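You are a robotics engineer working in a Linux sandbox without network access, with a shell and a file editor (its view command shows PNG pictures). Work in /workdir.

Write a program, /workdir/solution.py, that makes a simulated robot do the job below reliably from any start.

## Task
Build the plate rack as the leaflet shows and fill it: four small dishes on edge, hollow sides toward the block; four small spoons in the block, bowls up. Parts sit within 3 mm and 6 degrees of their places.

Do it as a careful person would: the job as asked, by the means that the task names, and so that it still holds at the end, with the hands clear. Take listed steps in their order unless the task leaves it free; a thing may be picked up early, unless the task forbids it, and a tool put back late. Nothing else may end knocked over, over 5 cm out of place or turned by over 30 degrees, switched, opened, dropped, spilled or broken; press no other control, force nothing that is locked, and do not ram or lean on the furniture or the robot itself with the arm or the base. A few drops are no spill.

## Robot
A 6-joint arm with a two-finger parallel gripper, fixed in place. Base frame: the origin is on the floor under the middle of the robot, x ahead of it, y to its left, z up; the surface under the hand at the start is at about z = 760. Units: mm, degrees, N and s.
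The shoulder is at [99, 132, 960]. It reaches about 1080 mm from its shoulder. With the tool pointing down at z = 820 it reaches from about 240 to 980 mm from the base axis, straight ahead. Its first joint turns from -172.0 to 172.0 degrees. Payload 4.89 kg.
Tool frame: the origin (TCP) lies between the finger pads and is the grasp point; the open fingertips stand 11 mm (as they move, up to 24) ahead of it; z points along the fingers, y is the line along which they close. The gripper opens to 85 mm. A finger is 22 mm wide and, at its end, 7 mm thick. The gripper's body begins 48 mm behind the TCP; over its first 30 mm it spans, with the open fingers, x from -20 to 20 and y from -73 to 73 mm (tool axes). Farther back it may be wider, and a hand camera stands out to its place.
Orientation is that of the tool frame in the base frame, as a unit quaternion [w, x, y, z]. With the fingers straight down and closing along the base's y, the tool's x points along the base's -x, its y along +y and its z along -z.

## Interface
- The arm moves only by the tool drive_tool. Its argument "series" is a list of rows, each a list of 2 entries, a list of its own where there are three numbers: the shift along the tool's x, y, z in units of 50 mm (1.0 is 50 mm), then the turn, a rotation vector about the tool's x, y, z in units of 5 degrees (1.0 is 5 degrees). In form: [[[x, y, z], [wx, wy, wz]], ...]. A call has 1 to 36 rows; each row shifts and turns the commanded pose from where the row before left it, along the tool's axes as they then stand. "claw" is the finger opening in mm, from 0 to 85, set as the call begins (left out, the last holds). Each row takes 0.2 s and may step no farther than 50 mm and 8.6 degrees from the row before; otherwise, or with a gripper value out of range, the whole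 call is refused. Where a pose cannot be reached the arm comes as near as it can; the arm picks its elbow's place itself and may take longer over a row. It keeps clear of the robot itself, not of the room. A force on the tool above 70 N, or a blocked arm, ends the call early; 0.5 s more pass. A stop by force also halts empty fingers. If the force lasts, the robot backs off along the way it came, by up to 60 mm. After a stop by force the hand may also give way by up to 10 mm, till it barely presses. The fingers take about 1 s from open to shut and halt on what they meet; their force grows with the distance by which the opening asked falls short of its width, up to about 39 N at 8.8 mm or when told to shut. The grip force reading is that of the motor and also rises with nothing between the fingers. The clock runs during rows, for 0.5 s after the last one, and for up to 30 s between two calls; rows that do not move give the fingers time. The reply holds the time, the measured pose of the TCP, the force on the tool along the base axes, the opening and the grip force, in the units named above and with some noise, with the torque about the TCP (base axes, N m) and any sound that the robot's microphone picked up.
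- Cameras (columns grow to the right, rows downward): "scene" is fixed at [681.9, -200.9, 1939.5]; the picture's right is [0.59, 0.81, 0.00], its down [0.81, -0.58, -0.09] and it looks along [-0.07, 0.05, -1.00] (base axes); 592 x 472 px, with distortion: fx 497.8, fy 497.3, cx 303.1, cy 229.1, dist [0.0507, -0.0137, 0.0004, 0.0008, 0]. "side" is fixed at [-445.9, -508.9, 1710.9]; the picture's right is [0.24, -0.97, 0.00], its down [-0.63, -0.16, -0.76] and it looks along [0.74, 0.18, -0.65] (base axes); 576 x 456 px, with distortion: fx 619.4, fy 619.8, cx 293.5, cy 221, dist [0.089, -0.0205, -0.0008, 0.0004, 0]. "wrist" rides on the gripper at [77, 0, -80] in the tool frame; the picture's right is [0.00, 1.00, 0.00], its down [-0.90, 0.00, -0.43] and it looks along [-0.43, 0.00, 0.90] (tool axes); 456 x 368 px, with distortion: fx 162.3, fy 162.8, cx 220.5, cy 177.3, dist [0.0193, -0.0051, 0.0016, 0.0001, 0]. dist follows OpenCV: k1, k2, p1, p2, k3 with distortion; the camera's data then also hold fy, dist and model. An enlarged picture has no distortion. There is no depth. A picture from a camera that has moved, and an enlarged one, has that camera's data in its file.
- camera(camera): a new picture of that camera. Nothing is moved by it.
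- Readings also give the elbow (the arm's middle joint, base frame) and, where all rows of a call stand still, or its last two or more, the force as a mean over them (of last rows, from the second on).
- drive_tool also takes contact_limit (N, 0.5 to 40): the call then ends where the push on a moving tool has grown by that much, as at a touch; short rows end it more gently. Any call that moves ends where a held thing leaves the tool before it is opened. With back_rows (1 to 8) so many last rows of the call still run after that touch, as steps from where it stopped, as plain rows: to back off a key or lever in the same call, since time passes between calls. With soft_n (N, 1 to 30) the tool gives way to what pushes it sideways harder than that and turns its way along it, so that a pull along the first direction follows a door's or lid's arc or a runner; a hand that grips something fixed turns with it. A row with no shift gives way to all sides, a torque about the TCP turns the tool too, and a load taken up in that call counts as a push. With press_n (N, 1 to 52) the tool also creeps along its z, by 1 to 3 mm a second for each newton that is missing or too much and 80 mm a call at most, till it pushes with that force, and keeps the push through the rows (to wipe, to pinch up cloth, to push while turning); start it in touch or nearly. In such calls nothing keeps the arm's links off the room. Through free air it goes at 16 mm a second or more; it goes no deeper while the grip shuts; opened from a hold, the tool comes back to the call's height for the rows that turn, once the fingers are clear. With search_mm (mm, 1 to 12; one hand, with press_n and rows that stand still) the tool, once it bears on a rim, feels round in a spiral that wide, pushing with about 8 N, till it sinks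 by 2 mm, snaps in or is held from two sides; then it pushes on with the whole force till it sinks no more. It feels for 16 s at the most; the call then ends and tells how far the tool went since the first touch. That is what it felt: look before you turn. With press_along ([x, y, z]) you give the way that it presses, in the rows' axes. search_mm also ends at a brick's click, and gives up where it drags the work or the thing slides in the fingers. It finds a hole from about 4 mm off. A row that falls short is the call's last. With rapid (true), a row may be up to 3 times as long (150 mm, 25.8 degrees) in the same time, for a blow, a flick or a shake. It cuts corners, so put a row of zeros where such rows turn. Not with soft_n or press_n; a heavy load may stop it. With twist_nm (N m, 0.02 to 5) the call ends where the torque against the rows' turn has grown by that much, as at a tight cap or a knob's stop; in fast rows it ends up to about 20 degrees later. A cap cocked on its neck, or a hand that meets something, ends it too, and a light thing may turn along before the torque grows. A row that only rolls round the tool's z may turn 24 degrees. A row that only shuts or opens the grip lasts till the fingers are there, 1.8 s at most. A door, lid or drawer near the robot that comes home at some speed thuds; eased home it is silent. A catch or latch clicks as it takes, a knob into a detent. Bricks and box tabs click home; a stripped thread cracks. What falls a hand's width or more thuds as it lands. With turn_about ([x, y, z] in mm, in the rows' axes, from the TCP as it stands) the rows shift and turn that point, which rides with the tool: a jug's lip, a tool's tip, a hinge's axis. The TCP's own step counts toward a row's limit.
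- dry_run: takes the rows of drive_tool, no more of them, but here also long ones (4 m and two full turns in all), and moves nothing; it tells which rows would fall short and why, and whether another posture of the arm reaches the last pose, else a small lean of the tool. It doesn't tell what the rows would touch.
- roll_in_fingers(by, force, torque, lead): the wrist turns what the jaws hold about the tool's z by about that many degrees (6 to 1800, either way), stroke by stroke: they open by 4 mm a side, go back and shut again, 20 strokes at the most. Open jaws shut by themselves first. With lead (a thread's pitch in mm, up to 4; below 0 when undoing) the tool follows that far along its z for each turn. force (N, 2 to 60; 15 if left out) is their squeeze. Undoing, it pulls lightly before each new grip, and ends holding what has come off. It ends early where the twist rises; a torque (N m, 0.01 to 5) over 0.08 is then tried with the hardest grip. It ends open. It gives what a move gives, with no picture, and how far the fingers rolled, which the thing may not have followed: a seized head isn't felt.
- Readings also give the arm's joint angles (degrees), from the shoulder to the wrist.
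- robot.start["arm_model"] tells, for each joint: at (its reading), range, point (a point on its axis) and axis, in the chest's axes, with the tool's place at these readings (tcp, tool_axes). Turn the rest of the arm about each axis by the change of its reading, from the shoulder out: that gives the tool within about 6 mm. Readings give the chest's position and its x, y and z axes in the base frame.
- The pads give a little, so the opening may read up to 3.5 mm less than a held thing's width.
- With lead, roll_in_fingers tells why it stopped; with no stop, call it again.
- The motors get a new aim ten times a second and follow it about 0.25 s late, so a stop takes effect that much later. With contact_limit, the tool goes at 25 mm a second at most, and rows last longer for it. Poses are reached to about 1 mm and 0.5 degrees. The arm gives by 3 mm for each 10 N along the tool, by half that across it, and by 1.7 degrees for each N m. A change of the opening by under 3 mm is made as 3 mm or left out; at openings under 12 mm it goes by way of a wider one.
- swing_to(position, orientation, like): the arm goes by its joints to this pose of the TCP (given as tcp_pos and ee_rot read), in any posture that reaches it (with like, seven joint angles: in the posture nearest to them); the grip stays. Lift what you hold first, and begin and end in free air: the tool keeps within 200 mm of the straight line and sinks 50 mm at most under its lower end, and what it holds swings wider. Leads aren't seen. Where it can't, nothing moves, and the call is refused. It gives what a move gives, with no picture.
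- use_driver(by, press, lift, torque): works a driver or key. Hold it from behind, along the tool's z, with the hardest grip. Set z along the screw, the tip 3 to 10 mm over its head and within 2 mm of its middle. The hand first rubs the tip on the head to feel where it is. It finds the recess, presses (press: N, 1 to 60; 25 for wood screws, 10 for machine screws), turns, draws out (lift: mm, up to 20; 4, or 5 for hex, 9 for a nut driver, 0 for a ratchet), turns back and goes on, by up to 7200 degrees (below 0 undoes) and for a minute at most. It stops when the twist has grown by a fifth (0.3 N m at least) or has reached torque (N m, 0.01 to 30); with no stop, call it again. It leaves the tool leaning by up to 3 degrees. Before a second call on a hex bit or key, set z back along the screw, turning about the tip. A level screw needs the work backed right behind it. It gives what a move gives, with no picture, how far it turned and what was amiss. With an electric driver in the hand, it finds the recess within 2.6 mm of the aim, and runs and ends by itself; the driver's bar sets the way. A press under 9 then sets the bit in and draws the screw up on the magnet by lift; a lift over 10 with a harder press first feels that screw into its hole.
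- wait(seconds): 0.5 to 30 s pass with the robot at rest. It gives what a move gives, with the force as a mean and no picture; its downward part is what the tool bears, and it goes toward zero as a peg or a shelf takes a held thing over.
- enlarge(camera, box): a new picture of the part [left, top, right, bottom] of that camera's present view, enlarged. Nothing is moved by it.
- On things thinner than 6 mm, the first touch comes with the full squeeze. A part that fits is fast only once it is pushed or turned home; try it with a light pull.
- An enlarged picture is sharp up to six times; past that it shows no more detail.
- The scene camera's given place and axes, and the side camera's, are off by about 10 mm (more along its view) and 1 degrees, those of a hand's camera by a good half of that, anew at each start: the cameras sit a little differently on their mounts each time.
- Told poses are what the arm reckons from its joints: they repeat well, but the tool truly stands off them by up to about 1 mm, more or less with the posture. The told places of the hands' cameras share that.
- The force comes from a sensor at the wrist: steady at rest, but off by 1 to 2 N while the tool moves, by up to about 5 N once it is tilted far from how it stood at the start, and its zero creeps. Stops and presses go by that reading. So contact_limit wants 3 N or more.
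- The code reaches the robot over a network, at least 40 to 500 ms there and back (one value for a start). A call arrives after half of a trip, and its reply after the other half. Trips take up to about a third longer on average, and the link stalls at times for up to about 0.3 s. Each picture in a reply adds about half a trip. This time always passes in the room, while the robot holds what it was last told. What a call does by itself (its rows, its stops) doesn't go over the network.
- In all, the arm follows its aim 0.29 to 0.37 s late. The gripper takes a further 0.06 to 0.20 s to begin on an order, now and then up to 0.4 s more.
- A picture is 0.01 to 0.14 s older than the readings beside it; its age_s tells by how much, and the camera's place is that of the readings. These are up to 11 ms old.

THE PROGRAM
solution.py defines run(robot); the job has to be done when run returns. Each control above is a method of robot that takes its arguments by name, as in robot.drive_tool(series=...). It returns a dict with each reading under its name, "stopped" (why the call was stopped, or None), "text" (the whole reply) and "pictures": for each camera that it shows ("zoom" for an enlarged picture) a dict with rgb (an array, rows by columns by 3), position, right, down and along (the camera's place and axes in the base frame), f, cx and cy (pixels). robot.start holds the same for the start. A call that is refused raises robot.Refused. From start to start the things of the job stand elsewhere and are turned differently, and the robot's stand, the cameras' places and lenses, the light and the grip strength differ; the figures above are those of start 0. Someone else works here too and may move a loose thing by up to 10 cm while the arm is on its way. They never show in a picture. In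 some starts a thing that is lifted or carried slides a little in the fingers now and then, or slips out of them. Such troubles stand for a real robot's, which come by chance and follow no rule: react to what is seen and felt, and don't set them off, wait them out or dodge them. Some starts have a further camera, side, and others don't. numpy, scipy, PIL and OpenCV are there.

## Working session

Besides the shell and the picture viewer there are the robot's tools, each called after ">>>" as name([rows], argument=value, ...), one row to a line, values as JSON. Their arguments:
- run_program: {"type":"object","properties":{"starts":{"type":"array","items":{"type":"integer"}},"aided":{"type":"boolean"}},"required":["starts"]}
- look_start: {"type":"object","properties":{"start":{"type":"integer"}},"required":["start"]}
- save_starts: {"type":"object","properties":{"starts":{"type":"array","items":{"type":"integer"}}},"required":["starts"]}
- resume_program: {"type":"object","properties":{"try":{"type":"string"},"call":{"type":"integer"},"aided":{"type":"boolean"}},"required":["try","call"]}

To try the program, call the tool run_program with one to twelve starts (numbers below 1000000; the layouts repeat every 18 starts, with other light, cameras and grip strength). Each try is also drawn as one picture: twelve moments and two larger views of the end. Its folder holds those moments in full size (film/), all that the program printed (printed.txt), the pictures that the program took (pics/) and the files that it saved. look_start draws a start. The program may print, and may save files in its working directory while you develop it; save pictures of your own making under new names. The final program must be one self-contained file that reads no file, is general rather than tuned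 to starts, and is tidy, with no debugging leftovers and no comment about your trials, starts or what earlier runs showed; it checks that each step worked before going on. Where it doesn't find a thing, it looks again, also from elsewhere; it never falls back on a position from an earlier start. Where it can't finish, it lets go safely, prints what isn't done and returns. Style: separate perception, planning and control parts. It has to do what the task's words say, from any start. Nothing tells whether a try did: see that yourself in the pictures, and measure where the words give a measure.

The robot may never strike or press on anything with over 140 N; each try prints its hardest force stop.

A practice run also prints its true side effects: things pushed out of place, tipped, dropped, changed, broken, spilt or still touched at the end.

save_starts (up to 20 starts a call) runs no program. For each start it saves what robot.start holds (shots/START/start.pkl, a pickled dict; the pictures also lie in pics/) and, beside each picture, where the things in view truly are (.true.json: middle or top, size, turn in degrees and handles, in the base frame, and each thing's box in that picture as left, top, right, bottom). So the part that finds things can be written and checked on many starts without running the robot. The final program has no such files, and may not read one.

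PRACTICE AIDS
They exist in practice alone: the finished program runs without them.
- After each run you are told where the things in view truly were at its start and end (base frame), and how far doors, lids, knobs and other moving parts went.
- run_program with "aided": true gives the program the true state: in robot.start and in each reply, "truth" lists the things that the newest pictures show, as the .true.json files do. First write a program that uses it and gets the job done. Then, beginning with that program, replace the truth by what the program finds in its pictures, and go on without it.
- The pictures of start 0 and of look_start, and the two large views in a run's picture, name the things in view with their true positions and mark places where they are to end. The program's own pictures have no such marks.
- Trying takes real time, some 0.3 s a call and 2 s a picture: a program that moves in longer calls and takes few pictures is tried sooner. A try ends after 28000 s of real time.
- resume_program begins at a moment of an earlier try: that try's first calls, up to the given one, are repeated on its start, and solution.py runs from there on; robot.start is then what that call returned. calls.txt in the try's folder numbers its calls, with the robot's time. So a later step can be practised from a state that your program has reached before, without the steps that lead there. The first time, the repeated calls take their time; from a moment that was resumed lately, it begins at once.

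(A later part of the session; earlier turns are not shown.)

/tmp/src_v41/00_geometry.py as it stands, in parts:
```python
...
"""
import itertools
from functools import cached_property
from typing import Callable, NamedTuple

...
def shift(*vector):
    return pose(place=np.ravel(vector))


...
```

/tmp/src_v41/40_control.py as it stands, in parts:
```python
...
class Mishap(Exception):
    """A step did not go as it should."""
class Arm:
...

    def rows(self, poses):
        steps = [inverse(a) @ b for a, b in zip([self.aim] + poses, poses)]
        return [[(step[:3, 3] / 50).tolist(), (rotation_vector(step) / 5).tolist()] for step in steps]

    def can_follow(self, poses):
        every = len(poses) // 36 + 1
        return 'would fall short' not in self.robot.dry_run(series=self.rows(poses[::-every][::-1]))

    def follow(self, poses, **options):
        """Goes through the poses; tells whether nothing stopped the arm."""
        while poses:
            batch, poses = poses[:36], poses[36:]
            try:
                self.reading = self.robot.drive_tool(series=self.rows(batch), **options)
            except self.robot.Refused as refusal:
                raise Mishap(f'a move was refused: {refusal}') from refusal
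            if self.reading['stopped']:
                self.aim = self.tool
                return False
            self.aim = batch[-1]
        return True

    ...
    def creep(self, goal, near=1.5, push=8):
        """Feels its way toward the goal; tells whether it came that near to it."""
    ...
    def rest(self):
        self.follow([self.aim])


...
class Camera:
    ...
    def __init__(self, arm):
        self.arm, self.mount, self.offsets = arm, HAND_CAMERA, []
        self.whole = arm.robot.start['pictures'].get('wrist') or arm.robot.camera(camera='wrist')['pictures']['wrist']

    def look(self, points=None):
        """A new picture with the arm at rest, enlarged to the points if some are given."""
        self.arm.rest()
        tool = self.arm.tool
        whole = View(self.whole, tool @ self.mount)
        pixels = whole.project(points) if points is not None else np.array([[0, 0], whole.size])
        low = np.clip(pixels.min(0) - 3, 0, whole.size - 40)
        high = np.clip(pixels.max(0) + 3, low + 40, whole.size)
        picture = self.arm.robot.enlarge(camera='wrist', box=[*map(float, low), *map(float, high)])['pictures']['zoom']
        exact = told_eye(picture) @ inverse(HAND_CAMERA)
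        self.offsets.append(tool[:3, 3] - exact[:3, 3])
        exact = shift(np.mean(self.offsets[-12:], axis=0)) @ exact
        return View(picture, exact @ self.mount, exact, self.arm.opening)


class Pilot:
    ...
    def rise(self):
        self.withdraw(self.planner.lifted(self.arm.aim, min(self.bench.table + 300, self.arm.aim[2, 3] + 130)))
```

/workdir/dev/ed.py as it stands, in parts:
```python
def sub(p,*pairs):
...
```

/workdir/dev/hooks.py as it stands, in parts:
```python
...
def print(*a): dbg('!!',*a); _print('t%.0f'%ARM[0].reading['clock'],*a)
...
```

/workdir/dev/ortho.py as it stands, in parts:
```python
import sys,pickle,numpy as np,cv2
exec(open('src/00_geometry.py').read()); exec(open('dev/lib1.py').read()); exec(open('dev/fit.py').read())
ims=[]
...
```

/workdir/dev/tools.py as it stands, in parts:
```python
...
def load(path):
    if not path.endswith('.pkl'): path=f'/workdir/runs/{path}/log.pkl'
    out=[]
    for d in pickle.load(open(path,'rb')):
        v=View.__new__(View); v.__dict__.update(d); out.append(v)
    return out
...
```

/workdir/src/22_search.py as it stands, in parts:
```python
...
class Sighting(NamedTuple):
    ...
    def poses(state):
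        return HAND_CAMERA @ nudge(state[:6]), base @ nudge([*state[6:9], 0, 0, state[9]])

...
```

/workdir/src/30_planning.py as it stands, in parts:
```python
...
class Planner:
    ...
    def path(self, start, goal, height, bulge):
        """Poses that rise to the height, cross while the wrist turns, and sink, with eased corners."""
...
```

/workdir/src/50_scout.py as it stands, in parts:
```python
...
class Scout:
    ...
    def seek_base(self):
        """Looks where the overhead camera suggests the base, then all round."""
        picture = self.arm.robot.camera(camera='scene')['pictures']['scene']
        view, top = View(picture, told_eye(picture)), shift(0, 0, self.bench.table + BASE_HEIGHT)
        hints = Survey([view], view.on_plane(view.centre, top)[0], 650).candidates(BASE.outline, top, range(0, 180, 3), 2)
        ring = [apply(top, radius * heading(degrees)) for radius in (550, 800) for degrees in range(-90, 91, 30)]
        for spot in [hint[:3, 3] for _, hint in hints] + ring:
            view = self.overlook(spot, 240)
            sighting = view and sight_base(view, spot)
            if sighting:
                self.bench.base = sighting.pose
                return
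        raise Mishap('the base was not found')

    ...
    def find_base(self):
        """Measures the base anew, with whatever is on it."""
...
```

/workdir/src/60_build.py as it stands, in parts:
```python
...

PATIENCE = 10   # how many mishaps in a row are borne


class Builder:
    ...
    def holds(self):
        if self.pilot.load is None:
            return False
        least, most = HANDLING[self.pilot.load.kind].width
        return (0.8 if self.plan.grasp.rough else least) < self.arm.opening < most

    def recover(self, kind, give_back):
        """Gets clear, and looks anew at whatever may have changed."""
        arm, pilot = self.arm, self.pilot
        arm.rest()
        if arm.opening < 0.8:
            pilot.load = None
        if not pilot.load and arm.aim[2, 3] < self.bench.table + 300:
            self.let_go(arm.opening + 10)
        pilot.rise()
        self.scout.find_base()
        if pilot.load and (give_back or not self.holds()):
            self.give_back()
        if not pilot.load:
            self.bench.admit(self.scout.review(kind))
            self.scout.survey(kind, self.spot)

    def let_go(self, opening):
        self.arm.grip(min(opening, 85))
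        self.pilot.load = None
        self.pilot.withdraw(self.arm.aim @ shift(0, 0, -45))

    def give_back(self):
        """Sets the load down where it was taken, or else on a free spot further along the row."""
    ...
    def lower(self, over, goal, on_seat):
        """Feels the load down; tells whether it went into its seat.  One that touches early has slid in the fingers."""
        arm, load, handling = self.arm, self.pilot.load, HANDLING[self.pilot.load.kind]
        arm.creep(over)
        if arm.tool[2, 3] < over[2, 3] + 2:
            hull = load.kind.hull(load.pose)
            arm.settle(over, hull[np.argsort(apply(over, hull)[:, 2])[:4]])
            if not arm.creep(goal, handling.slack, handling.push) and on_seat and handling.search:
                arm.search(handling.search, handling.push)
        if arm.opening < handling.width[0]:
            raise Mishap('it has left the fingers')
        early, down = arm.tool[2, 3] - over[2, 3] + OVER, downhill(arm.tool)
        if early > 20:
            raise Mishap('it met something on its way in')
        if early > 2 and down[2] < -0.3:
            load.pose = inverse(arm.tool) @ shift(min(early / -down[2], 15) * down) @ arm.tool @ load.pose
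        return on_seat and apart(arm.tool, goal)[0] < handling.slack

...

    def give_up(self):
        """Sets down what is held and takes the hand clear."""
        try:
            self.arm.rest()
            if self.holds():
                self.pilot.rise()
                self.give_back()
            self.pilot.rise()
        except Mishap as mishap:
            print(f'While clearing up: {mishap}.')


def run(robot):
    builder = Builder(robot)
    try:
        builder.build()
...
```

```bash
cd /workdir; cat src/20_perception.py src/22_search.py
```

```text
# ----------------------------------------------------------------------------------------
# Perception: cameras, and outlines fitted to the edges in their pictures
# ----------------------------------------------------------------------------------------


def sample(image, pixels):
    pixels = pixels.astype(np.float32)
    return cv2.remap(image, pixels[..., 0], pixels[..., 1], cv2.INTER_LINEAR, borderMode=cv2.BORDER_CONSTANT)


def gradients(rgb):
    """The slopes of brightness and colour along a picture's columns and rows."""
    light = np.sqrt(cv2.GaussianBlur(rgb.astype(np.float32), (0, 0), 0.8) + 4)
    mix = (2 * light - light.mean(2, keepdims=True)) / np.float32(np.sqrt(3))
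    return [cv2.Sobel(mix, cv2.CV_32F, dx, 1 - dx, ksize=3) / 8 for dx in (1, 0)]


class View:
    """A picture with its camera's pose; one from the hand also knows the tool's pose and opening."""

    def __init__(self, picture, eye, tool=None, opening=None):
        self.rgb = np.ascontiguousarray(np.asarray(picture['rgb'])[..., :3])
        self.eye, self.tool, self.opening = eye, tool, opening
        self.size = np.array(self.rgb.shape[1::-1])
        self.focal = np.array([picture['f'], picture.get('fy', picture['f'])])
        self.centre = np.array([picture['cx'], picture['cy']])
        self.lens = np.asarray(picture.get('dist', np.zeros(5)), float)

    @cached_property
    def slopes(self):
        return gradients(self.rgb)

    def project(self, points):
        local = apply(inverse(self.eye), points)
        flat = local[..., :2] / np.maximum(local[..., 2:], 1.0)
        if self.lens.any():
            k1, k2, p1, p2, k3 = self.lens
            x, y = flat[..., 0], flat[..., 1]
            square = np.minimum(x * x + y * y, 4.0)
            gain = 1 + square * (k1 + square * (k2 + square * k3))
            flat = np.stack([x * gain + 2 * p1 * x * y + p2 * (square + 2 * x * x),
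                             y * gain + 2 * p2 * x * y + p1 * (square + 2 * y * y)], -1)
        return self.centre + self.focal * flat

    def on_plane(self, pixels, plane):
        """Where the pixels' rays meet the x-y plane of a pose."""
        flat = (np.atleast_2d(pixels) - self.centre) / self.focal
        if self.lens.any():
            flat = cv2.undistortPoints(flat[:, None], np.eye(3), self.lens)[:, 0]
        rays = np.c_[flat, np.ones(len(flat))] @ self.eye[:3, :3].T
        lengths = (plane[:3, 3] - self.eye[:3, 3]) @ plane[:3, 2] / (rays @ plane[:3, 2])
        return self.eye[:3, 3] + rays * lengths[:, None]

    def shows(self, points):
        """Which points are in the picture and not behind the fingers."""
        pixels = self.project(points)
        shown = (pixels > 2).all(-1) & (pixels < self.size - 3).all(-1)
        shown &= unit(points - self.eye[:3, 3]) @ self.eye[:3, 2] > 0.3
        if self.opening is None:
            return shown
        local, eye = (apply(inverse(self.tool), p) for p in (points, self.eye[:3, 3]))
        for x in (13, 6, 0, -6, -12):
            share = (x - eye[0]) / np.minimum(local[..., 0] - eye[0], -1e-6)
            crossing = eye + share[..., None] * (local - eye)
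            back = fingertip(self.opening) - crossing[..., 2]
            aside = np.abs(crossing[..., 1]) - self.opening / 2
            thickness = np.interp(back, [6, 8, 36, 42, 50], [9.5, 16, 18, 40, 70])
            shown &= ~((share < 1) & (back > -2) & (aside < thickness) & ((aside > -1.5) | (back > 36)))
        return shown


def edge_strength(slopes, normals, floor=0.15):
    """From 0 to 1, how clearly the slopes run across an edge and not along it."""
    slope_x, slope_y = slopes
    x, y = normals[..., :1], normals[..., 1:]
    across = np.linalg.norm(slope_x * x + slope_y * y, axis=-1)
    along = np.linalg.norm(slope_y * x - slope_x * y, axis=-1)
    excess = np.maximum(across - along, 0)
    return 0.9 * excess ** 2 / (excess ** 2 + floor ** 2) + 0.1 * np.minimum(excess, 1)


def nearby_edges(view, rows, reach, keep=5):
    """For the shown rows of a placed outline: which they are, the way across them, and the
    offsets and strengths of the best edges along that way."""
    points, tangents, radii = rows[:, :3], rows[:, 3:6], rows[:, 6:]
    across = np.cross(tangents, unit(points - view.eye[:3, 3]))
    sines = np.linalg.norm(across, axis=1)
    across /= sines[:, None] + 1e-9
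    shown = (sines > 0.12) & view.shows(points + across * radii) & view.shows(points - across * radii)
    points, tangents, radii, across = points[shown], tangents[shown], radii[shown], across[shown]
    if not shown.any():
        return shown, across, np.zeros((0, keep)), np.zeros((0, keep))
    pixels = view.project(points)
    along = unit(view.project(points + 0.1 * tangents) - pixels)[:, None]
    normals = along[..., ::-1] * [1, -1]
    scales = ((view.project(points + 0.1 * across) - pixels) * normals[:, 0]).sum(1, keepdims=True) / 0.1
    step = min(0.7 / np.median(np.abs(scales)), reach / 3)
    offsets = np.arange(-np.ceil(reach / step) - 1, np.ceil(reach / step) + 2) * step

    def slopes(aside):
        spots = pixels[:, None] + (scales * (offsets + aside))[..., None] * normals
        return np.array([sum(sample(slope, spots + k * along) for k in (-2, 0, 2)) / 3 for slope in view.slopes])

    if radii.any():
        left, right = slopes(radii), slopes(-radii)
        profile = np.sqrt(edge_strength(left, normals) * edge_strength(right, normals))
        profile = np.minimum(profile, edge_strength((left - right) / 2, normals))
    else:
        profile = edge_strength(slopes(0), normals)
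    before, here, after = profile[:, :-2], profile[:, 1:-1], profile[:, 2:]
    peaks = np.where((here > before) & (here >= after), here, 0)
    best = np.argsort(-peaks * (1 - 0.2 * np.abs(offsets[1:-1]) / reach), axis=1)[:, :keep]
    before, here, after, peaks = (np.take_along_axis(a, best, 1) for a in (before, here, after, peaks))
    between = np.clip(0.5 * (before - after) / np.minimum(before - 2 * here + after, -1e-9), -0.5, 0.5)
    return shown, across, offsets[1:-1][best] + step * between, peaks


class Fit(NamedTuple):
    """A pose, how well the shown outline lies on edges there (0 to 1), and how much of it was shown."""
    pose: np.ndarray
    quality: float
    shown: int


def fit(views, outline, guess, spread, reaches=(8, 3, 1.5), tolerance=0.5, about=None):
    """Moves an outline onto the pictures' edges.

    The spread tells how far the guess may be off, as three shifts and three turns in the axes
    of the pose 'about' (the guess itself if there is none).
    """
    about = guess if about is None else about
    own, lengthwise = inverse(about) @ guess, np.abs(outline[:, 3]) > 0.7
    outline = moved_outline(own, outline)
    basis = np.diag(np.asarray(spread, float))[np.asarray(spread) > 0]
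    state, identity, chance = np.zeros(len(basis)), np.eye(len(basis)), np.random.default_rng(0)
    for reach in reaches:
        rows = moved_outline(about @ nudge(state @ basis), outline)
        motions = np.stack([apply(about @ nudge((state + 1e-3 * e) @ basis), outline[:, :3]) - rows[:, :3]
                            for e in identity], -1) / 1e-3
        found = [nearby_edges(view, rows, reach) for view in views]
        slopes = np.concatenate([np.einsum('ni,nik->nk', across, motions[shown]) for shown, across, _, _ in found])
        offsets = np.concatenate([edges[2] for edges in found]) + (slopes @ state)[:, None]
        weights = np.concatenate([edges[3] for edges in found])
        if len(slopes) < 8 or weights.sum() < 1:
            return Fit(guess, 0.0, len(slopes))

        def support(states, width):
            return weights * np.exp(-0.5 * (((states @ slopes.T)[:, :, None] - offsets) / width) ** 2)

        def merit(states, width):
            return support(states, width).max(2).sum(1) - (states ** 2).sum(1)

        width, states = max(tolerance, reach / 10), state[None]
        if reach != reaches[-1]:
            picks = chance.choice(offsets.size, (500, len(basis)), p=(weights / weights.sum()).ravel())
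            a, b = slopes[picks // offsets.shape[1]], offsets.ravel()[picks][..., None]
            drawn = np.linalg.solve(a.transpose(0, 2, 1) @ a + identity * width ** 2, a.transpose(0, 2, 1) @ b)
            states = np.r_[states, drawn[..., 0]]
            states = states[np.argsort(-merit(states, 2 * width))[:24]]
        for soft in width * np.array([2, 1.5, 1, 1, 1, 1]):
            backing = support(states, soft)
            weight, offset = backing.max(2), offsets[np.arange(len(offsets)), backing.argmax(2)]
            normal = (slopes.T * weight[:, None]) @ slopes + 2 * soft ** 2 * identity
            states = np.linalg.solve(normal, ((weight * offset) @ slopes)[..., None])[..., 0]
        state = states[np.argmax(merit(states, width))]
    backing = support(state[None], width).max(2)[0]
    lengthwise = np.concatenate([lengthwise[edges[0]] for edges in found])
    shares = [backing[group].mean() for group in (lengthwise, ~lengthwise) if group.sum() >= 4]
    return Fit(about @ nudge(state @ basis) @ own, len(shares) / np.sum(1 / np.maximum(shares, 1e-6)), len(slopes))


class Survey:
    """Pictures laid onto level planes round a spot, where outlines are sought at any place and turn.

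    A crisp survey keeps only the crests of the edges.
    """

    CELL = 2.5

    def __init__(self, views, centre, radius, crisp=False):
        self.views, self.crisp, self.spectra = views, crisp, {}
        self.count = fft.next_fast_len(int(2 * radius / self.CELL))
        self.corner = np.asarray(centre[:2], float) - self.count * self.CELL / 2

    def edges(self, rgb):
        """The edges of a picture, as complex numbers with twice their direction."""
        slope_x, slope_y = gradients(rgb)
        field = (slope_x + 1j * slope_y) ** 2 @ np.ones(3, np.float32)
        power = np.abs(field)
        if not self.crisp:
            return field / (power + 0.03)
        crest = np.maximum(np.sqrt(power) - cv2.GaussianBlur(np.sqrt(power), (0, 0), 1.5), 0)
        return field / (power + 1e-9) * crest / (crest + 0.02)

    def spectrum(self, height):
        """The transform of the edges on one plane."""
        if height not in self.spectra:
            few = self.count // 6
            steps = ((np.arange(few) + 0.5) * self.count / few - 0.5) * self.CELL
            x, y = np.meshgrid(self.corner[0] + steps, self.corner[1] + steps)
            points = np.dstack([x, y, np.full_like(x, height)])
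            total, cover = np.zeros((self.count, self.count), np.complex64), 0.15
            for view in self.views:
                weight = view.shows(points) * unit(view.eye[:3, 3] - points)[..., 2] ** 3
                if weight.any():
                    pixels, weight = (cv2.resize(a.astype(np.float32), total.shape) for a in (view.project(points), weight))
                    total += weight * self.edges(sample(view.rgb, pixels))
                    cover += weight
            self.spectra[height] = fft.fft2(total / cover)
        return self.spectra[height]

    def candidates(self, outline, rest, turns, count):
        """The likeliest poses of an outline that lies as 'rest' tells, turned about the vertical, with their scores.

        Edges that run on beyond the outline's ends count against it.
        """
        rows = moved_outline(rest, outline)
        rows = rows[np.abs(rows[:, 5]) < 0.95]
        heights = np.round(rest[2, 3] / 4) * 4 + np.round((rows[:, 2] - rest[2, 3]) / 12) * 12
        length, best, best_turn = np.ptp(rows[:, 0]) + 8, -np.inf, 0
        for degrees in turns:
            product = 0
            for height in np.unique(heights):
                template = np.zeros((self.count, self.count), np.complex64)
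                for offset, weight in ((0, 1), (length, -0.25), (-length, -0.25)):
                    layer = moved_outline(turn(UP, degrees) @ shift(offset, 0, 0), rows[heights == height])
                    cells = np.round(layer[:, :2] / self.CELL).astype(int) % self.count
                    np.add.at(template, (cells[:, 1], cells[:, 0]), weight * (layer[:, 4] - 1j * layer[:, 3]) ** 2)
                product = product + self.spectrum(height) * fft.fft2(template).conj()
            score = fft.ifft2(product).real / (rows[:, 3:5] ** 2).sum()
            best, best_turn = np.maximum(best, score), np.where(score > best, degrees, best_turn)
        peaks = np.argwhere(best == ndimage.maximum_filter(best, 9))
        peaks = peaks[np.argsort(-best[tuple(peaks.T)])[:count]]
        return [(best[row, column], shift(*self.corner + self.CELL * np.array([column, row]), 0)
                 @ turn(UP, best_turn[row, column]) @ rest) for row, column in peaks]


class Lie(NamedTuple):
    """A way to lie on the table: the poses above it, the turns to try, how loosely such a pose holds,
    and the least quality of a true fit."""
    poses: list
    turns: range
    spread: tuple
    least: float


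def toppled(bar, tips):
    """The pose of a divider whose top bar and leg tips are at these heights."""
    return shift(0, 0, bar) @ turn(EX, np.degrees(np.arccos((bar - tips) / LEG)))


def slanted(*entries):
    """Poses at these heights, with their x axes sloping by these angles."""
    return [shift(0, 0, height) @ turn(EY, degrees) for height, degrees in entries]


LAID_OUT = {
    BASE: Lie([shift(0, 0, BASE_HEIGHT)], range(0, 180, 3), (4, 4, 0, 0, 0, 2), 0.45),
    LEAFLET: Lie([np.eye(4)], range(0, 360, 3), (5, 5, 0, 0, 0, 2), 0.36),
    BLOCK: Lie([shift(0, 0, 64)], range(0, 180, 5), (4, 4, 4, 4, 4, 3), 0.52),
    DISH: Lie([shift(0, 0, 25)], range(1), (8, 8, 4, 6, 6, 0), 0.48),
    SPOON: Lie([shift(0, 0, 19)], range(0, 360, 5), (4, 3, 3, 0, 2, 3), 0.55),
    DIVIDER: Lie([shift(0, 0, 134)], range(0, 180, 5), (4, 4, 3, 3, 1, 2), 0.35)}
FALLEN = {
    DIVIDER: Lie([toppled(*heights) for heights in ((4, 4), (16, 16), (28, 28), (28, 4), (4, 28), (52, 14), (76, 14),
                                                    (100, 14), (124, 14), (139, 18))], range(0, 360, 6), (5, 8, 5, 6, 3, 6), 0.42),
    BLOCK: Lie(slanted((62, 0), (72, 0), (82, 0), (92, 0), (74, 12), (88, 12)), range(0, 360, 6), (4, 4, 5, 8, 5, 3), 0.5),
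    DISH: Lie(slanted((18, 0), (28, 0), (40, 0), (152, 0), (30, 10), (38, 20), (48, 35), (62, 55), (72, 75), (150, 20)),
              range(0, 360, 15), (8, 8, 6, 8, 8, 0), 0.48),
    SPOON: Lie(slanted((3, 0), (11, 0), (21, 0), (30, 0), (82, 0), *[(height, way * degrees) for way in (1, -1) for height, degrees in (
        (11, 8), (23, 8), (21, 16), (40, 32), (60, 55))]), range(0, 360, 5), (4, 3, 5, 10, 5, 3), 0.52)}


SURE = 1.0  # the quality of a thing that was laid down or seen on the rack


class Thing:
    """A thing of some kind in a pose; if it was found in pictures, how it lies and how good the fit was."""

    def __init__(self, kind, where, lie=None, quality=0.0):
        self.kind, self.pose, self.lie, self.quality = kind, where, lie, quality

    @property
    def points(self):
        return apply(self.pose, self.kind.outline[:, :3])

    @property
    def fallen(self):
        return self.lie is not LAID_OUT[self.kind]

    def overlaps(self, other):
        """Tells whether another thing of its kind has most of its edges in common with it."""
        return other.kind is self.kind and np.median(cdist(self.points, other.points).min(1)) < 6

    def clashes(self, others):
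        """Tells whether it shares so much of its edges or of its room with other things that it can't be real."""
        points, akin = self.points, [other.points for other in others if other.kind is self.kind]
        if akin and np.mean(cdist(points, np.concatenate(akin)).min(1) < 6) > 0.25:
            return True
        points = np.r_[points[::3], apply(self.pose, self.kind.balls[:, :3])]
        return np.mean(distances(balls(points, 0), bulk_of(others)) < -5) > 0.05


def bulk_of(things):
    return [solid for thing in things for solid in thing.kind.bulk(thing.pose)]


def edge_on(view, kind, where):
    """Tells whether a view shows a thing so nearly edge on that any long edge fits it."""
    return abs(unit(apply(inverse(where), view.eye[:3, 3]) - kind.middle) @ kind.normal) < 0.11


def examine(views, kind, lie, guess):
    """The thing that far views show near a guess."""
    points = apply(guess, kind.outline[:, :3])
    views = [view for view in views if view.shows(points).mean() > 0.3 and not edge_on(view, kind, guess)]
    if len(views) < 2:
        return Thing(kind, guess, lie)
    result = fit(views, kind.outline, guess, lie.spread, (2 * lie.spread[0] + 2, 5, 3), 1.2)
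    return Thing(kind, result.pose, lie, result.quality / (1 + 0.3 * len(points) / max(result.shown, 1)))


def greyness(views, points):
    """From 0 to 1, how free of colour the views are at the points: steel is, wood and boards are not."""
    colours = np.concatenate([sample(view.rgb, view.project(points)[None])[0, view.shows(points)] for view in views]) + 10.0
    return np.sum(colours.min(1) / colours.max(1)) / max(len(colours), 1)


def find(survey, kind, lie, table, count, others=()):
    """The things of a kind that lie in that way in a survey, beside the others that are known, the surest first."""
    guesses = [entry for rest in lie.poses
               for entry in survey.candidates(kind.outline, shift(0, 0, table) @ rest, lie.turns, 2 * count)]
    if kind in STEEL:
        guesses = [(score * greyness(survey.views, apply(guess, kind.balls[:, :3])), guess) for score, guess in guesses]
    guesses = (guess for _, guess in sorted(guesses, key=lambda entry: -entry[0]) if not Thing(kind, guess).clashes(others))
    things = [examine(survey.views, kind, lie, guess) for guess in itertools.islice(guesses, count + 2 * len(lie.poses))]
    return sorted((thing for thing in things if thing.quality > lie.least), key=lambda thing: -thing.quality)


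def measure(views, thing):
    """The best fit of a thing in near views, from its pose and from those that are easily taken for it."""
    guesses = [thing.pose]
    if thing.kind is DIVIDER and thing.pose[2, 2] < 0.5:
        guesses.append(thing.pose @ turn_at([0, 0, -CROSSBAR / 2], EX, 180))
    if thing.kind is SPOON and thing.fallen:
        guesses += [thing.pose @ turn(EX, degrees) for degrees in (-60, -30, 30, 60, 90)]
    result = max((fit(views, thing.kind.outline, guess, thing.lie.spread) for guess in guesses), key=lambda result: result.quality)
    if thing.fallen:
        result = fit(views, thing.kind.outline, result.pose, thing.lie.spread)
    return result


def fit_rack(views, base, built):
    """The base near the pose that it had."""
    outline = rack_outline(built, apply(inverse(base), np.mean([view.eye[:3, 3] for view in views], axis=0)))
    return fit(views, outline, base, (3, 3, 0, 0, 0, 1))


def held_outline(kind, eye):
    """What shows of a thing in the fingers, from an eye given in its axes."""
    return dish_profile(eye) if kind is DISH else HELD_SPOON if kind is SPOON else kind.outline


def fit_held(view, kind, where, play):
    """The pose of a thing in the fingers: near where it sat, or slid along where that shows; if neither fits, turned."""
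    pads = apply(inverse(where) @ view.tool, [[0, 0, fingertip(0) - 6]])
    about, play = where @ shift(kind.outline[cdist(pads, kind.outline[:, :3]).argmin(), :3]), np.array(play)

    def attempt(slip, spread=play, reaches=(8, 3, 1.5)):
        guess = about @ nudge(slip) @ inverse(about) @ where
        result = fit([view], held_outline(kind, apply(inverse(guess), view.eye[:3, 3])), guess, spread, reaches, about=about)
        return result._replace(quality=0.0) if kind is DIVIDER and edge_on(view, kind, result.pose) else result

    def improved(best, others, margin):
        others = [other._replace(quality=other.quality * np.sqrt(min(other.shown / max(best.shown, 1), 1))) for other in others]
        return max([best] + [other for other in others if other.quality > max(best.quality + margin, 0.4)], key=lambda result: result.quality)

    ways = {BLOCK: [-UP], SPOON: [EX, -EX]}.get(kind, [])
    best = improved(attempt(np.zeros(6)), (attempt(np.r_[length * way, 0, 0, 0]) for way in ways for length in (4, 8, 12)), 0.1)
    for turns, looseness, reaches in ((range(-16, 17, 4), 1, (8, 3, 1.5)), (range(-48, 49, 12), 3, (20, 8, 3, 1.5))):
        if best.quality < 0.45:
            spread = play * np.where(play > 0.6, looseness, 1)
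            slips = [np.eye(6)[axis] * degrees for axis in (3, 4, 5) if play[axis] > 1.5 for degrees in turns]
            best = improved(best, (attempt(slip, spread, reaches) for slip in slips), 0.15)
    return best


STANDING = {DIVIDER: 0.26, BLOCK: 0.35, DISH: 0.41, SPOON: 0.33}   # the least quality of a true fit on the rack


def fit_standing(views, place, base):
    """A part in its place on the rack, where it may lean a little; a dish leans back on a divider."""
    where, kind, spread = base @ place.pose, place.kind, (1.5, 1.5, 1.5, 2.5, 2.5, 2)
    foot = pose(base[:3, :3], [*where[:2, 3], base[2, 3] + place.sunk])
    if kind is DISH:
        where, spread = where @ turn_at([-RIM, 0, 0], EY, 4), (1.5, 1.5, 1, 0, 1, 1)
    rows = above(base[2, 3] + (RIM if kind is DISH else place.sunk), where, kind.outline)
    return fit(views, rows, where, spread, (9, 4, 1.5), about=foot)


class Sighting(NamedTuple):
    """The bare base in a picture: its pose, the holes that show, and their middles in that picture."""
    view: View
    pose: np.ndarray
    holes: np.ndarray
    pixels: np.ndarray


def sight_base(view, spot):
    """Seeks the pattern of the base's holes among the dark dots on the level plane round a spot."""
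    reach = 330
    origin = spot - [reach, reach, 0]
    cells = np.dstack([*np.meshgrid(*[np.arange(2 * reach)] * 2), np.zeros((2 * reach, 2 * reach))])
    flat = sample(view.rgb, view.project(origin + cells))
    ground = cv2.medianBlur(flat, 21).astype(np.float32) + 1
    wood = (ground[..., 0] > 1.5 * ground[..., 2]).astype(np.float32)
    dark = wood * np.maximum(1 - flat[..., 0] / ground[..., 0], 0)
    dots = cv2.GaussianBlur(dark, (0, 0), 2) - cv2.GaussianBlur(dark, (0, 0), 4)
    peaks = (dots == ndimage.maximum_filter(dots, 13)) & (dots > 0.03)
    spots = cells[peaks] @ [1, 1j, 0]
    first, second = np.nonzero(np.abs(np.abs(spots - spots[:, None]) / (2 * HOLE_Y) - 1) < 0.06)
    if not 0 < len(first) < 30000:
        return None
    factors = (spots[second] - spots[first]) / (2j * HOLE_Y)
    origins = (spots[first] + spots[second]) / 2 - factors * DIVIDER_ROW[2]

    def read(image, points):
        places = origins[:, None] + factors[:, None] * (points @ [1, 1j, 0])
        return ndimage.map_coordinates(image, [places.imag, places.real], order=1), places

    hits, places = read(np.exp(-(ndimage.distance_transform_edt(~peaks) / 5) ** 2), HOLES)
    wooden = read(wood, corners([-125, -80, -35, 40, 90, 135], [-20, 20], [0]))[0].mean(1)
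    best = np.argmax(hits.mean(1) + 0.4 * wooden)
    seen = hits[best] > 0.4
    if seen.sum() < 9 or wooden[best] < 0.6:
        return None
    middles = np.array([dot_middle(dark, [place.real, place.imag]) for place in places[best, seen]])
    where = frame(origin + [origins[best].real, origins[best].imag, 0], UP, [factors[best].real, factors[best].imag, 0])
    return Sighting(view, where, HOLES[seen], view.project(origin + np.c_[middles, np.zeros(len(middles))]))


def dot_middle(dark, middle):
    offsets = np.dstack(np.meshgrid(*[np.linspace(-8, 8, 33)] * 2))
    for radius in (8, 6, 5, 5):
        patch = sample(dark, middle + offsets) * (np.linalg.norm(offsets, axis=2) < radius)
        weight = np.clip(patch / (patch.max() + 1e-9), 0.25, 0.65) - 0.25
        middle = middle + np.einsum('ij,ijk->k', weight, offsets) / (weight.sum() + 1e-9)
    return middle


def calibrate(sightings, base):
    """The camera's mount and the base's pose that explain the holes in several views, and the error left."""
    def poses(state):
        return HAND_CAMERA @ nudge(state[:6]), base @ nudge([*state[6:9], 0, 0, state[9]])

    def errors(state):
        mount, where = poses(state)
        parts = [state[:6] / [30, 30, 30, 5, 5, 5], state[8:9] / 3]
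        for view, _, holes, pixels in sightings:
            view.eye = view.tool @ mount
            distance = np.linalg.norm(view.eye[:3, 3] - apply(where, holes.mean(0)))
            parts.append(((view.project(apply(where, holes)) - pixels) * distance / view.focal).ravel())
        return np.concatenate(parts)

    state = least_squares(errors, least_squares(errors, np.zeros(10)).x, loss='soft_l1', f_scale=0.3).x
    return *poses(state), np.percentile(np.abs(errors(state)), 90)
```

```bash
cd /workdir; cat dev/d.sh; cat dev/ed.py; cat dev/hooks.py; ls runs | tail -20; source dev/d.sh; d 043_start53 1060 1200 200
```

```text
d () 
{ 
    grep -v "dry run\|no route overlook" runs/$1/debug.txt | awk -v a=$2 -v b=$3 '{t=substr($1,2)+0} t>=a&&t<=b' | cut -c1-${4:-200}
}
def sub(p,*pairs):
    p='/workdir/'+p; s=open(p).read()
    for a,b in pairs:
        if isinstance(a,tuple):
            i=s.index(a[0]); j=s.index(a[1],i) if a[1] else len(s); s=s[:i]+b+s[j:]
        else:
            assert s.count(a)==1,(p,a,s.count(a)); s=s.replace(a,b)
    open(p,'w').write(s)


import pickle,sys,time,random,base64,zlib
np.set_printoptions(precision=2,suppress=True,linewidth=170)
U=unit([-1,-1,0]); V=unit([1,-1,0])
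STUCK=[]; LOG=[]; DBG=[]; ARM=[None]; CALLS=[0]; CHECKPOINTS=[]; RESUME=None
DROPS={}; DROP=[None]; RNG=random.Random(); ONLY=None; EXTRA=None
KINDS={k.name:k for k in (BASE,LEAFLET,DIVIDER,BLOCK,DISH,SPOON)}; ALL=list(PLACES); SKIP=False; TRUTH={}
def dbg(*a): DBG.append('t%.0f '%(ARM[0].reading['clock'] if ARM[0] else 0)+' '.join(str(x) for x in a))
class Counting:
    def __init__(s,r): s.r=r
    def __getattr__(s,n):
        x=getattr(s.r,n)
        if n in('start','Refused'): return x
        def f(*a,**k):
            CALLS[0]+=1; r=x(*a,**k)
            if n=='enlarge':
                for t in r.get('truth') or []: TRUTH[(t['name'],*(int(c//6) for c in t['centre']))]=t
            return r
        return f
_look=Camera.look
def look(self,points=None):
    v=_look(self,points); v.clock=self.arm.reading['clock']; v.fits=[]; v.index=len(LOG); v.caller=sys._getframe(1).f_code.co_name; v.caller=sys._getframe(2).f_code.co_name.replace('measure_load','check_load') if v.caller=='view_load' else v.caller; LOG.append(v)
    if len(LOG)>25: LOG[-25].__dict__.pop('slopes',None)
    return v
Camera.look=look
_init=Arm.__init__
def init(self,robot): _init(self,robot); ARM[0]=self
Arm.__init__=init
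NAMES={id(k.outline):k.name for k in KINDS.values()}
_fit=fit
def fit(views,outline,guess,*a,**k):
    r=_fit(views,outline,guess,*a,**k); who=sys._getframe(1).f_code.co_name
    if who=='<genexpr>': who='inspect'
    if who=='measure': who='inspect'
    elif who=='inspect': who='attempt'
    if who not in('examine','attempt','fit_standing','inspect'):
        for v in views:
            if hasattr(v,'fits') and len(v.fits)<40: v.fits.append((outline,r.pose,r.quality))
        E=inverse(guess)@r.pose
        dbg('  fit',who,NAMES.get(id(outline),len(outline)),[getattr(v,'index','') for v in views],'q%.2f n%d'%(r.quality,r.shown),E[:3,3],rotation_vector(E),*((r.pose[:3,3].round(),'tilt %.0f'%angle_between(r.pose[:3,2],UP)) if who=='inspect' else ()))
    return r
_stock=Scout.take_stock
def take_stock(self,*a):
    t=time.process_time(); _stock(self,*a)
    for v in LOG: v.__dict__.pop('slopes',None)
    dbg('  stock %.0fs'%(time.process_time()-t),' '.join('%s%s %.2f(%d,%d,%d)'%(x.kind.name[:3],'' if x.lie is LAID_OUT.get(x.kind) else '*',x.quality,*x.pose[:3,3]) for x in self.bench.loose))
Scout.take_stock=take_stock
_cal=calibrate
def calibrate(s,b):
    r=_cal(s,b); E=inverse(HAND_CAMERA)@r[0]; dbg('calibrated',[len(x[2]) for x in s],E[:3,3],rotation_vector(E),'base',r[1][:3,3],'%.2f'%bearing(r[1][:3,0]),'err %.2f'%r[2]); return r
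def say(a,t=''):
    r=a.reading; dbg(t,np.array(r['tcp_pos']),'F',r.get('mean force',r['wrist_force']),'w',r['width'],'g',r['grip_force'],('force' if 'as much as was asked' in (r['stopped'] or '') else (r['stopped'] or '')[:50]),r.get('sound',''))
_follow=Arm.follow
def follow(self,poses,**k):
    if DROP[0] is not None and len(poses)>1 and 'search_mm' not in k and 'claw' not in k:
        lengths=np.cumsum([sum(apart(a,b)) for a,b in zip([self.aim]+poses,poses)]); n=int(np.searchsorted(lengths,DROP[0])); DROP[0]-=lengths[-1]
        if DROP[0]<0:
            DROP[0]=None; _follow(self,poses[:n],**k); p=self.aim[:3,3].round()
            _follow(self,poses[n:n+4],claw=min(self.opening+9,85)); _follow(self,[self.aim],claw=0); _follow(self,[self.aim])
            self.reading['stopped']='the held thing left the tool (made)'; self.aim=self.tool; print('DROP made at',p); return False
    r=_follow(self,poses,**k)
    if (not r and ('contact_limit' not in k or 'left' in self.reading['stopped']) and 'search_mm' not in k) or self.reading.get('sound'): say(self,'  stop '+str(k))
    return r
Arm.follow=follow
_cf=Arm.can_follow
def can_follow(self,poses):
    r=_cf(self,poses)
    if not r: dbg('dry run refused',poses[-1][:3,3])
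    return r
Arm.can_follow=can_follow
_go=Pilot.go
def go(self,goal,*a,**k):
    r=_go(self,goal,*a,**k)
    if not r: dbg('no route',sys._getframe(1).f_code.co_name,goal[:3,3],'%.0f %.0f'%(self.planner.clearance(self.arm.aim,self.extras()),self.planner.clearance(goal,self.extras()))); STUCK.append(([tuple(x) for x in self.bench.solids()],self.arm.aim,goal,self.extras(*a),self.load and (self.load.kind.name,self.load.pose)))
    return r
Pilot.go=go
def save_log():
    pickle.dump(STUCK,open('stuck.pkl','wb')); pickle.dump(CHECKPOINTS,open('checkpoints.pkl','wb'))
    pickle.dump([{k:x for k,x in v.__dict__.items() if k!='slopes'} for v in LOG],open('log.pkl','wb'))
    open('debug.txt','w').write('\n'.join(DBG)+'\n')
_creep=Arm.creep
def creep(self,goal,*a,**k):
    r=_creep(self,goal,*a,**k); dbg('  creep',r,self.tool[:3,3]-goal[:3,3],'F',self.reading['wrist_force']); return r
Arm.creep=creep
_grip=Arm.grip
def grip(self,o):
    if o>9: DROP[0]=None
    _grip(self,o); say(self,'grip %g'%o)
    if sys._getframe(1).f_code.co_name=='take' and DROP[0] is None and o==0:
        n,p,lo,hi=DROPS.get(TAKEN[0].name,(0,0,0,0))
        if n and RNG.random()<p: DROPS[TAKEN[0].name]=(n-1,p,lo,hi); DROP[0]=RNG.uniform(lo,hi)
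Arm.grip=grip
TAKEN=[None]
def pack(t): return (t.kind.name,t.pose,None if t.lie is None else t.lie is LAID_OUT.get(t.kind),t.quality)
def unpack(x): k=KINDS[x[0]]; return Thing(k,x[1],None if x[2] is None else (LAID_OUT if x[2] else FALLEN)[k],x[3])
def checkpoint(b,what):
    e=b.bench
    CHECKPOINTS.append(dict(call=CALLS[0],what=what,clock=b.arm.reading['clock'],kin={k:([tuple(s) for s in x] if k=='stand' else x) for k,x in b.pilot.kinematics.__dict__.items()},mount=b.scout.camera.mount,
        table=e.table,base=e.base,leaflet=e.leaflet,built=[ALL.index(p) for p in e.built],loose=[pack(t) for t in e.loose],vacated=[pack(t) for t in e.vacated],row=list(e.row),
        phantoms=[pack(t) for t in e.phantoms],failed=list(e.failed_grasps),load=b.pilot.load and pack(b.pilot.load),origin=b.origin,spot=b.spot,plan=b.plan and (b.plan.merit,tuple(b.plan.grasp),*b.plan[2:])))
    return '#%d'%(len(CHECKPOINTS)-1)
for _n in ('pick','take','lay_down','deliver','release','recover'):
    def _wrap(f,n):
        def g(self,*a,**k):
            if n=='take': TAKEN[0]=a[0].kind
            dbg('==',n,getattr(a[0],'kind',a[0]).name if a else '','w',self.arm.opening,checkpoint(self,n) if n in('pick','recover') else '',
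                *(('merit %.0f'%a[1].merit,'direct' if a[1].direct else 'rest %s'%a[1].goal[:2,3].round(),'z',a[1].grasp.tool[:3,2],'at',a[1].grasp.tool[:3,3].round()) if n=='take' else ()))
            r=f(self,*a,**k)
            if n=='release' and EXTRA: EXTRA(self,*a)
            return r
        return g
    setattr(Builder,_n,_wrap(getattr(Builder,_n),_n))
def restore(b,c):
    e=b.bench; e.table,e.base,e.leaflet,e.row,e.failed_grasps=c['table'],c['base'],c['leaflet'],c['row'],c['failed']
    e.built=[ALL[i] for i in c['built']]; e.loose=[unpack(x) for x in c['loose']]; e.phantoms=[unpack(x) for x in c['phantoms']]; e.vacated=[unpack(x) for x in c['vacated']]
    b.scout.camera.mount=c['mount']; b.pilot.load=c['load'] and unpack(c['load']); b.origin=c['origin']; b.spot=c['spot']; b.plan=c['plan'] and Plan(c['plan'][0],Grasp(*c['plan'][1]),*c['plan'][2:])
_run=run
def run(robot):
    RNG.seed(str(robot.start['tcp_pos'])+str(DROPS))
    if RESUME:
        c=pickle.loads(zlib.decompress(base64.b64decode(RESUME))); CALLS[0]=c['call']
        def kin(self,start): self.__dict__.update(c['kin']); self.stand=[Solid(*s) for s in self.stand]
        Kinematics.__init__=kin; Scout.begin=lambda self:None
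        _b=Builder.build; _r=Builder.bring; todo=[c['what']=='recover']
        def build(self): restore(self,c); _b(self)
        def bring(self,place):
            if todo[0]: todo[0]=False; raise Mishap('resumed')
            _r(self,place)
        Builder.build=build; Builder.bring=bring
    if ONLY: PLACES[:]=[p for p in PLACES if p.kind.name in ONLY]
    if SKIP:
        _c=Builder.build
        def build2(self):
            while True:
                try: return _c(self)
                except Mishap as m:
                    if 'could not be set' not in str(m) or 'divider' in str(m) or 'block' in str(m): raise
                    print('SKIP',m); self.give_up(); self.pilot.load=None; PLACES.remove(self.bench.next_place()); Scout.begin=lambda self:None
        Builder.build=build2
    try: _run(Counting(robot))
    finally: save_log()
_fl=fit_held
def fit_held(view,kind,where,play):
    r=_fl(view,kind,where,play); E=inverse(where)@r.pose; p=apply(inverse(where)@view.tool,[0,0,18]); dbg('  load [%d] q%.2f'%(view.index,r.quality),apply(E,p)-p,rotation_vector(E))
    view.fits[:]=[(held_outline(kind,apply(inverse(r.pose),view.eye[:3,3])),r.pose,r.quality)]; return r
_search=Arm.search
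def search(self,*a): p=self.tool[:3,3]; _search(self,*a); dbg('  search',self.tool[:3,3]-p)
Arm.search=search
_print=print
def print(*a): dbg('!!',*a); _print('t%.0f'%ARM[0].reading['clock'],*a)
_stands=fit_standing; QS=[]
def fit_standing(views,place,base):
    r=_stands(views,place,base); QS.append(r); return r
_review=Scout.review
def review(self,kind):
    n=len(LOG); was=''.join('x' if p in self.bench.built else '-' for p in PLACES if p.kind is kind); del QS[:]; r=_review(self,kind)
    dbg('  review',kind.name,list(range(n,len(LOG))),was,*['%.2f'%q.quality for q in QS])
    for v in LOG[n:]: v.fits[:]=[(kind.outline,q.pose,q.quality) for q in QS]
    return r
Scout.review=review
_measure=measure
def measure(views,thing):
    r=_measure(views,thing); E=inverse(thing.pose)@r.pose
    for v in views: v.fits[:]=[(thing.kind.outline,r.pose,r.quality)]
    dbg('  fit inspect',thing.kind.name+'*'*thing.fallen,[v.index for v in views],'q%.2f n%d'%(r.quality,r.shown),E[:3,3].round(),rotation_vector(E).round(),r.pose[:3,3].round(),'tilt %.0f'%angle_between(r.pose[:3,2],UP)); return r
_survey=Scout.survey
def survey(self,upset=None,spot=None):
    TRUTH.clear(); _survey(self,upset,spot)
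    if upset and TRUTH:
        known=[p.points.mean(0) for p in self.bench.rack() if p.kind is upset]
        dbg('  truth',' '.join('(%d,%d,%d) tilt %d'%(*t['centre'],t['tilt']) for t in TRUTH.values() if t['name'] in('wire divider','spoon block','small steel dish','small steel spoon') and t['name'].endswith(upset.name) and all(np.hypot(*(k-t['centre'])[:2])>14 for k in known)))
Scout.survey=survey
041_start40
041_start42
042_start22
042_start32
042_start39
042_start40
042_start42
042_start43
043_start52
043_start53
043_start54
043_start55
043_start56
043_start57
043_start58
043_start59
043_start60
043_start61
043_start62
043_start63
t1075   fit inspect dish [127, 128] q0.70 n180 [-2.  1.  2.] [ 1. -0. -0.] [1004.  -38.  783.] tilt 7
t1086 == take dish w 16.0  merit 13 direct z [ 0.73 -0.15 -0.67] at [-75.  16.  11.]
t1087   fit confirm dish [129] q0.92 n74 [0.28 0.33 1.01] [0.15 0.01 0.  ]
t1096   creep True [0.08 0.11 0.  ] F [2.7, 0.1, 2.5]
t1098 grip 7.5 [930.  -19.8 800.5] F [2.25, 0.23, 5.89] w 9.7 g 24.3  
t1101 grip 4.4 [929.9 -20.8 812.8] F [3.54, -0.04, 2.15] w 8.0 g 17.8  
t1105 grip 0 [929.9 -20.6 828.2] F [4.01, -0.52, 3.41] w 6.1 g 31.1  
t1109   stop {} [930.2 -21.  922.2] F [3.8, -0.2, 0.8] w 0.0 g 2.0 stopped in row 5: the held thing left the tool; th 
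t1109 !! Dish: it is not in the fingers as it should be.
t1109 == recover dish w 0.0 #10
t1112 grip 10 [930.2 -21.  922.3] F [3.7, -0.33, 0.72] w 10.1 g 0.1  
t1141   fit fit_rack 256 [133] q0.61 n256 [-0.07 -0.19  0.  ] [ 0.    0.   -0.02]
t1141   fit fit_rack 256 [134] q0.66 n256 [-0.16  0.01  0.  ] [ 0.    0.   -0.07]
t1167   review dish [135, 136] xxx- 0.59 0.60 0.61 0.26
```

```bash
cd /workdir; source dev/d.sh; d 043_start57 1400 1560 200; echo ------; d 043_start60 1990 2120 200
```

```text
t1422   fit inspect dish* [192, 193, 194, 195] q0.74 n360 [ 0. -0.  0.] [-0. -2.  0.] [844.  70. 787.] tilt 0
t1430 == take dish w 16.3  merit 16 direct z [-0.23  0.71 -0.67] at [ 24. -73.  11.]
t1431   fit confirm dish [196] q0.92 n76 [ 0.54 -0.99 -0.11] [0.4  0.56 0.  ]
t1439   creep True [ 0.34 -0.54 -0.59] F [0.7, -0.2, 2.7]
t1441 grip 7.5 [820.5 142.4 797.7] F [0.42, -0.13, 4.78] w 10.5 g 18.0  
t1446 grip 4.4 [820.3 142.4 812.4] F [-0.1, -0.13, 4.14] w 8.2 g 18.0  
t1450 grip 0 [820.2 142.7 828.2] F [0.21, -0.41, 5.17] w 6.1 g 29.8  
t1454   load [197] q0.64 [-0.04 -0.08  0.42] [0.39 0.54 0.91]
t1454 == deliver dish w 2.0 
t1454 no route deliver [ 614.44 -180.07 1068.26] -23 29
t1454 !! Dish: no way was found to carry it.
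t1454 == recover dish w 2.0 #15
t1486   fit fit_rack 256 [201] q0.63 n256 [-0.05  0.21  0.  ] [ 0.    0.   -0.07]
t1486   fit fit_rack 256 [202] q0.68 n256 [-0.34 -0.05  0.  ] [ 0.    0.   -0.03]
t1486 == deliver dish w 2.0 
t1490   fit fit_rack 256 [203] q0.70 n256 [-0.16 -0.28  0.  ] [0.   0.   0.01]
t1491   load [204] q0.45 [0.02 0.04 0.03] [ 0.14  0.11 -0.43]
t1493   creep True [ 0.27  0.23 -0.45] F [-0.5, -0.1, -0.8]
t1497   creep True [ 0.47 -0.17  0.45] F [-0.9, -0.2, -0.9]
t1500   creep True [0.3  0.65 0.15] F [-0.3, -0.1, -0.5]
t1508   creep True [ 0.23  1.11 -0.85] F [-0.7, -0.6, -0.7]
t1510   creep True [-0.36  0.84 -0.35] F [-0.7, -0.2, -0.9]
t1517   creep True [0.24 0.64 4.15] F [-0.8, -0.3, -0.2]
t1517 == release dish w 2.0 
t1519 grip 12.5 [ 609.5 -184.1  933.4] F [-0.8, -0.37, 0.02] w 12.9 g 0.1  
t1540   review dish [205, 206] xxx- 0.60 0.54 0.51 0.22
t1540 == pick dish w 12.9 #16
------
t1992   review dish [231, 232] xxxx 0.67 0.64 0.62 0.60
t1992 == pick spoon w 12.9 #18
t2011   fit inspect spoon [233, 234] q0.89 n192 [-0.  0.  1.] [-0.  0. -0.] [ 213. -499.  780.] tilt 0
t2016 == take spoon w 20.1  merit 21 direct z [-0.77  0.   -0.64] at [-0.  0. 17.]
t2018   fit confirm spoon [235] q0.96 n64 [-0.14 -0.02 -0.27] [ 0.   -0.03  0.08]
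t2029   creep True [ 1.97 -1.91  2.35] F [1.7, 0.4, 1.0]
t2032 grip 0 [ 214.6 -501.2  799.2] F [1.6, 0.28, 0.9] w 10.6 g 42.1  
t2035   stop {} [ 214.5 -501.4  824.2] F [1.6, 0.4, 0.2] w 0.0 g 33.8 stopped in row 1: the held thing left the tool; th 
t2035 !! Spoon: it is not in the fingers as it should be.
t2035 == recover spoon w 0.0 #19
t2039 grip 10 [ 214.6 -501.5  824.1] F [1.45, 0.35, 0.53] w 9.9 g 0.1  
t2072   fit fit_rack 256 [239] q0.61 n256 [-0.46 -0.08  0.  ] [ 0.    0.   -0.07]
t2072   fit fit_rack 256 [240] q0.65 n256 [-0.86  0.27  0.  ] [ 0.    0.   -0.14]
t2072 no route view_from [ 254.23 -327.05  950.54] 89 111
t2088   review spoon [241, 242] ---- 0.12 0.15 0.21 0.13
```

```bash
cd /workdir; cp -r src /tmp/src_v44; python3 - <<'E'
import sys; sys.path.insert(0,'dev')
from ed import sub
sub('src/00_geometry.py',("import itertools\n","import itertools\nfrom contextlib import suppress\n"))
sub('src/40_control.py',
("""    def rows(self, poses):""","""    def call(self, control, **arguments):
        try:
            return getattr(self.robot, control)(**arguments)
        except self.robot.Refused as refusal:
            raise Mishap(f'{control} was refused: {refusal}') from refusal

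    def rows(self, poses):"""),
("self.robot.dry_run(series=self.rows(poses[::-every][::-1]))","self.call('dry_run', series=self.rows(poses[::-every][::-1]))"),
("""            try:
                self.reading = self.robot.drive_tool(series=self.rows(batch), **options)
            except self.robot.Refused as refusal:
                raise Mishap(f'a move was refused: {refusal}') from refusal
""","""            self.reading = self.call('drive_tool', series=self.rows(batch), **options)
"""),
("arm.robot.start['pictures'].get('wrist') or arm.robot.camera(camera='wrist')['pictures']['wrist']","arm.call('camera', camera='wrist')['pictures']['wrist']"),
("self.arm.robot.enlarge(camera='wrist', box=[*map(float, low), *map(float, high)])","self.arm.call('enlarge', camera='wrist', box=np.r_[low, high].tolist())"),
)
sub('src/50_scout.py',("self.arm.robot.camera(camera='scene')","self.arm.call('camera', camera='scene')"))
sub('src/60_build.py',
("PATIENCE = 10   # how many mishaps in a row are borne\n","PATIENCE = 10   # how many mishaps in a row are borne\nEMPTY = 0.8     # fingers that shut further than this hold nothing\n"),
("(0.8 if self.plan.grasp.rough else least)","(EMPTY if self.plan.grasp.rough else least)"),
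(("    def recover(self","        self.scout.find_base()"),'''    def get_clear(self):
        """Raises the hand; fingers that carry no load are opened first."""
        arm, pilot = self.arm, self.pilot
        arm.rest()
        if arm.opening < EMPTY:
            pilot.load = None
        if not pilot.load and arm.aim[2, 3] < self.bench.table + 300:
            self.let_go(arm.opening + 10)
        pilot.rise()

    def recover(self, kind, give_back):
        """Gets clear, and looks anew at whatever may have changed."""
        pilot = self.pilot
        self.get_clear()
'''),
("""            if not arm.creep(goal, handling.slack, handling.push) and on_seat and handling.search:
""","""            sunk = arm.creep(goal, handling.slack, handling.push)
            if not sunk and on_seat and handling.search and self.holds():
"""),
(("    def give_up(self","def run(robot)"),'''    def give_up(self):
        """Sets down what is held, where it was taken or else right here, and takes the hand clear."""
        arm, pilot = self.arm, self.pilot
        with suppress(Mishap):
            self.get_clear()
            if pilot.load:
                self.give_back()
        with suppress(Mishap):
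            if pilot.load:
                arm.creep(shift(0, 0, self.bench.table + 25 - arm.aim[2, 3]) @ arm.aim, push=4)
                self.let_go(arm.opening + 10)
            pilot.rise()


'''))
E
grep -n "dry_run" -r dev/*.py | head; cat src/[0-9]*.py | awk 'length>120' | wc -l; cat src/[0-9]*.py | awk 'length>130' | wc -l; python3 -c "
import pickle;d=pickle.load(open('shots/0/start.pkl','rb'));print(d.keys());print({k:list(v.keys()) for k,v in d['pictures'].items()})"; sed -n 1,8p runs/043_start52/calls.txt | cut -c1-200
```

```text
dev/e10.py:15:            print('dry run refused',robot.dry_run(series=a.rows(r[:36]))['text'],len(r),kin.posture(r[-1])[0]); break
dev/e11.py:15:            print('dry run refused',robot.dry_run(series=a.rows(r[:36]))['text'],len(r),kin.posture(r[-1])[0]); break
dev/e13.py:6:        print(str(robot.dry_run(series=[[[0,0,-30],[0,0,0]]]))[:300])
dev/e6.py:10:        print(robot.dry_run(series=[[[0,0,-30],[0,0,0]],[[0,0,0],[0,0,3]]]))
dev/e8.py:5:    print(robot.dry_run(series=a.rows(pl.path(a.aim,G,1100,0)))['text'],len(pl.path(a.aim,G,1100,0)))
dev/e8.py:18:            print('dry run refused',robot.dry_run(series=a.rows(r[:36]))['text'],len(r),kin.posture(r[-1])[0]); break
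dev/e9.py:15:            print('dry run refused',robot.dry_run(series=a.rows(r[:36]))['text'],len(r),kin.posture(r[-1])[0]); break
dev/head.py:15:            print('dry run refused',robot.dry_run(series=a.rows(r[:36]))['text'],len(r),kin.posture(r[-1])[0]); break
41
10
dict_keys(['stopped', 'text', 'clock', 'tcp_pos', 'ee_rot', 'wrist_force', 'moment', 'width', 'grip_force', 'joint angles', 'elbow', 'chest position', 'chest axes', 'pictures', 'arm_model'])
{'scene': ['position', 'right', 'down', 'along', 'f', 'cx', 'cy', 'fy', 'dist', 'model', 'age_s', 'rgb'], 'wrist': ['position', 'right', 'down', 'along', 'f', 'cx', 'cy', 'fy', 'dist', 'model', 'age_s', 'rgb'], 'side': ['position', 'right', 'down', 'along', 'f', 'cx', 'cy', 'fy', 'dist', 'model', 'age_s', 'rgb']}
1 1.2 s drive_tool
2 1.3 s camera
3 1.9 s dry_run
4 5.9 s drive_tool
5 6.9 s drive_tool
6 7.0 s enlarge
7 7.4 s dry_run
8 12.8 s drive_tool
```

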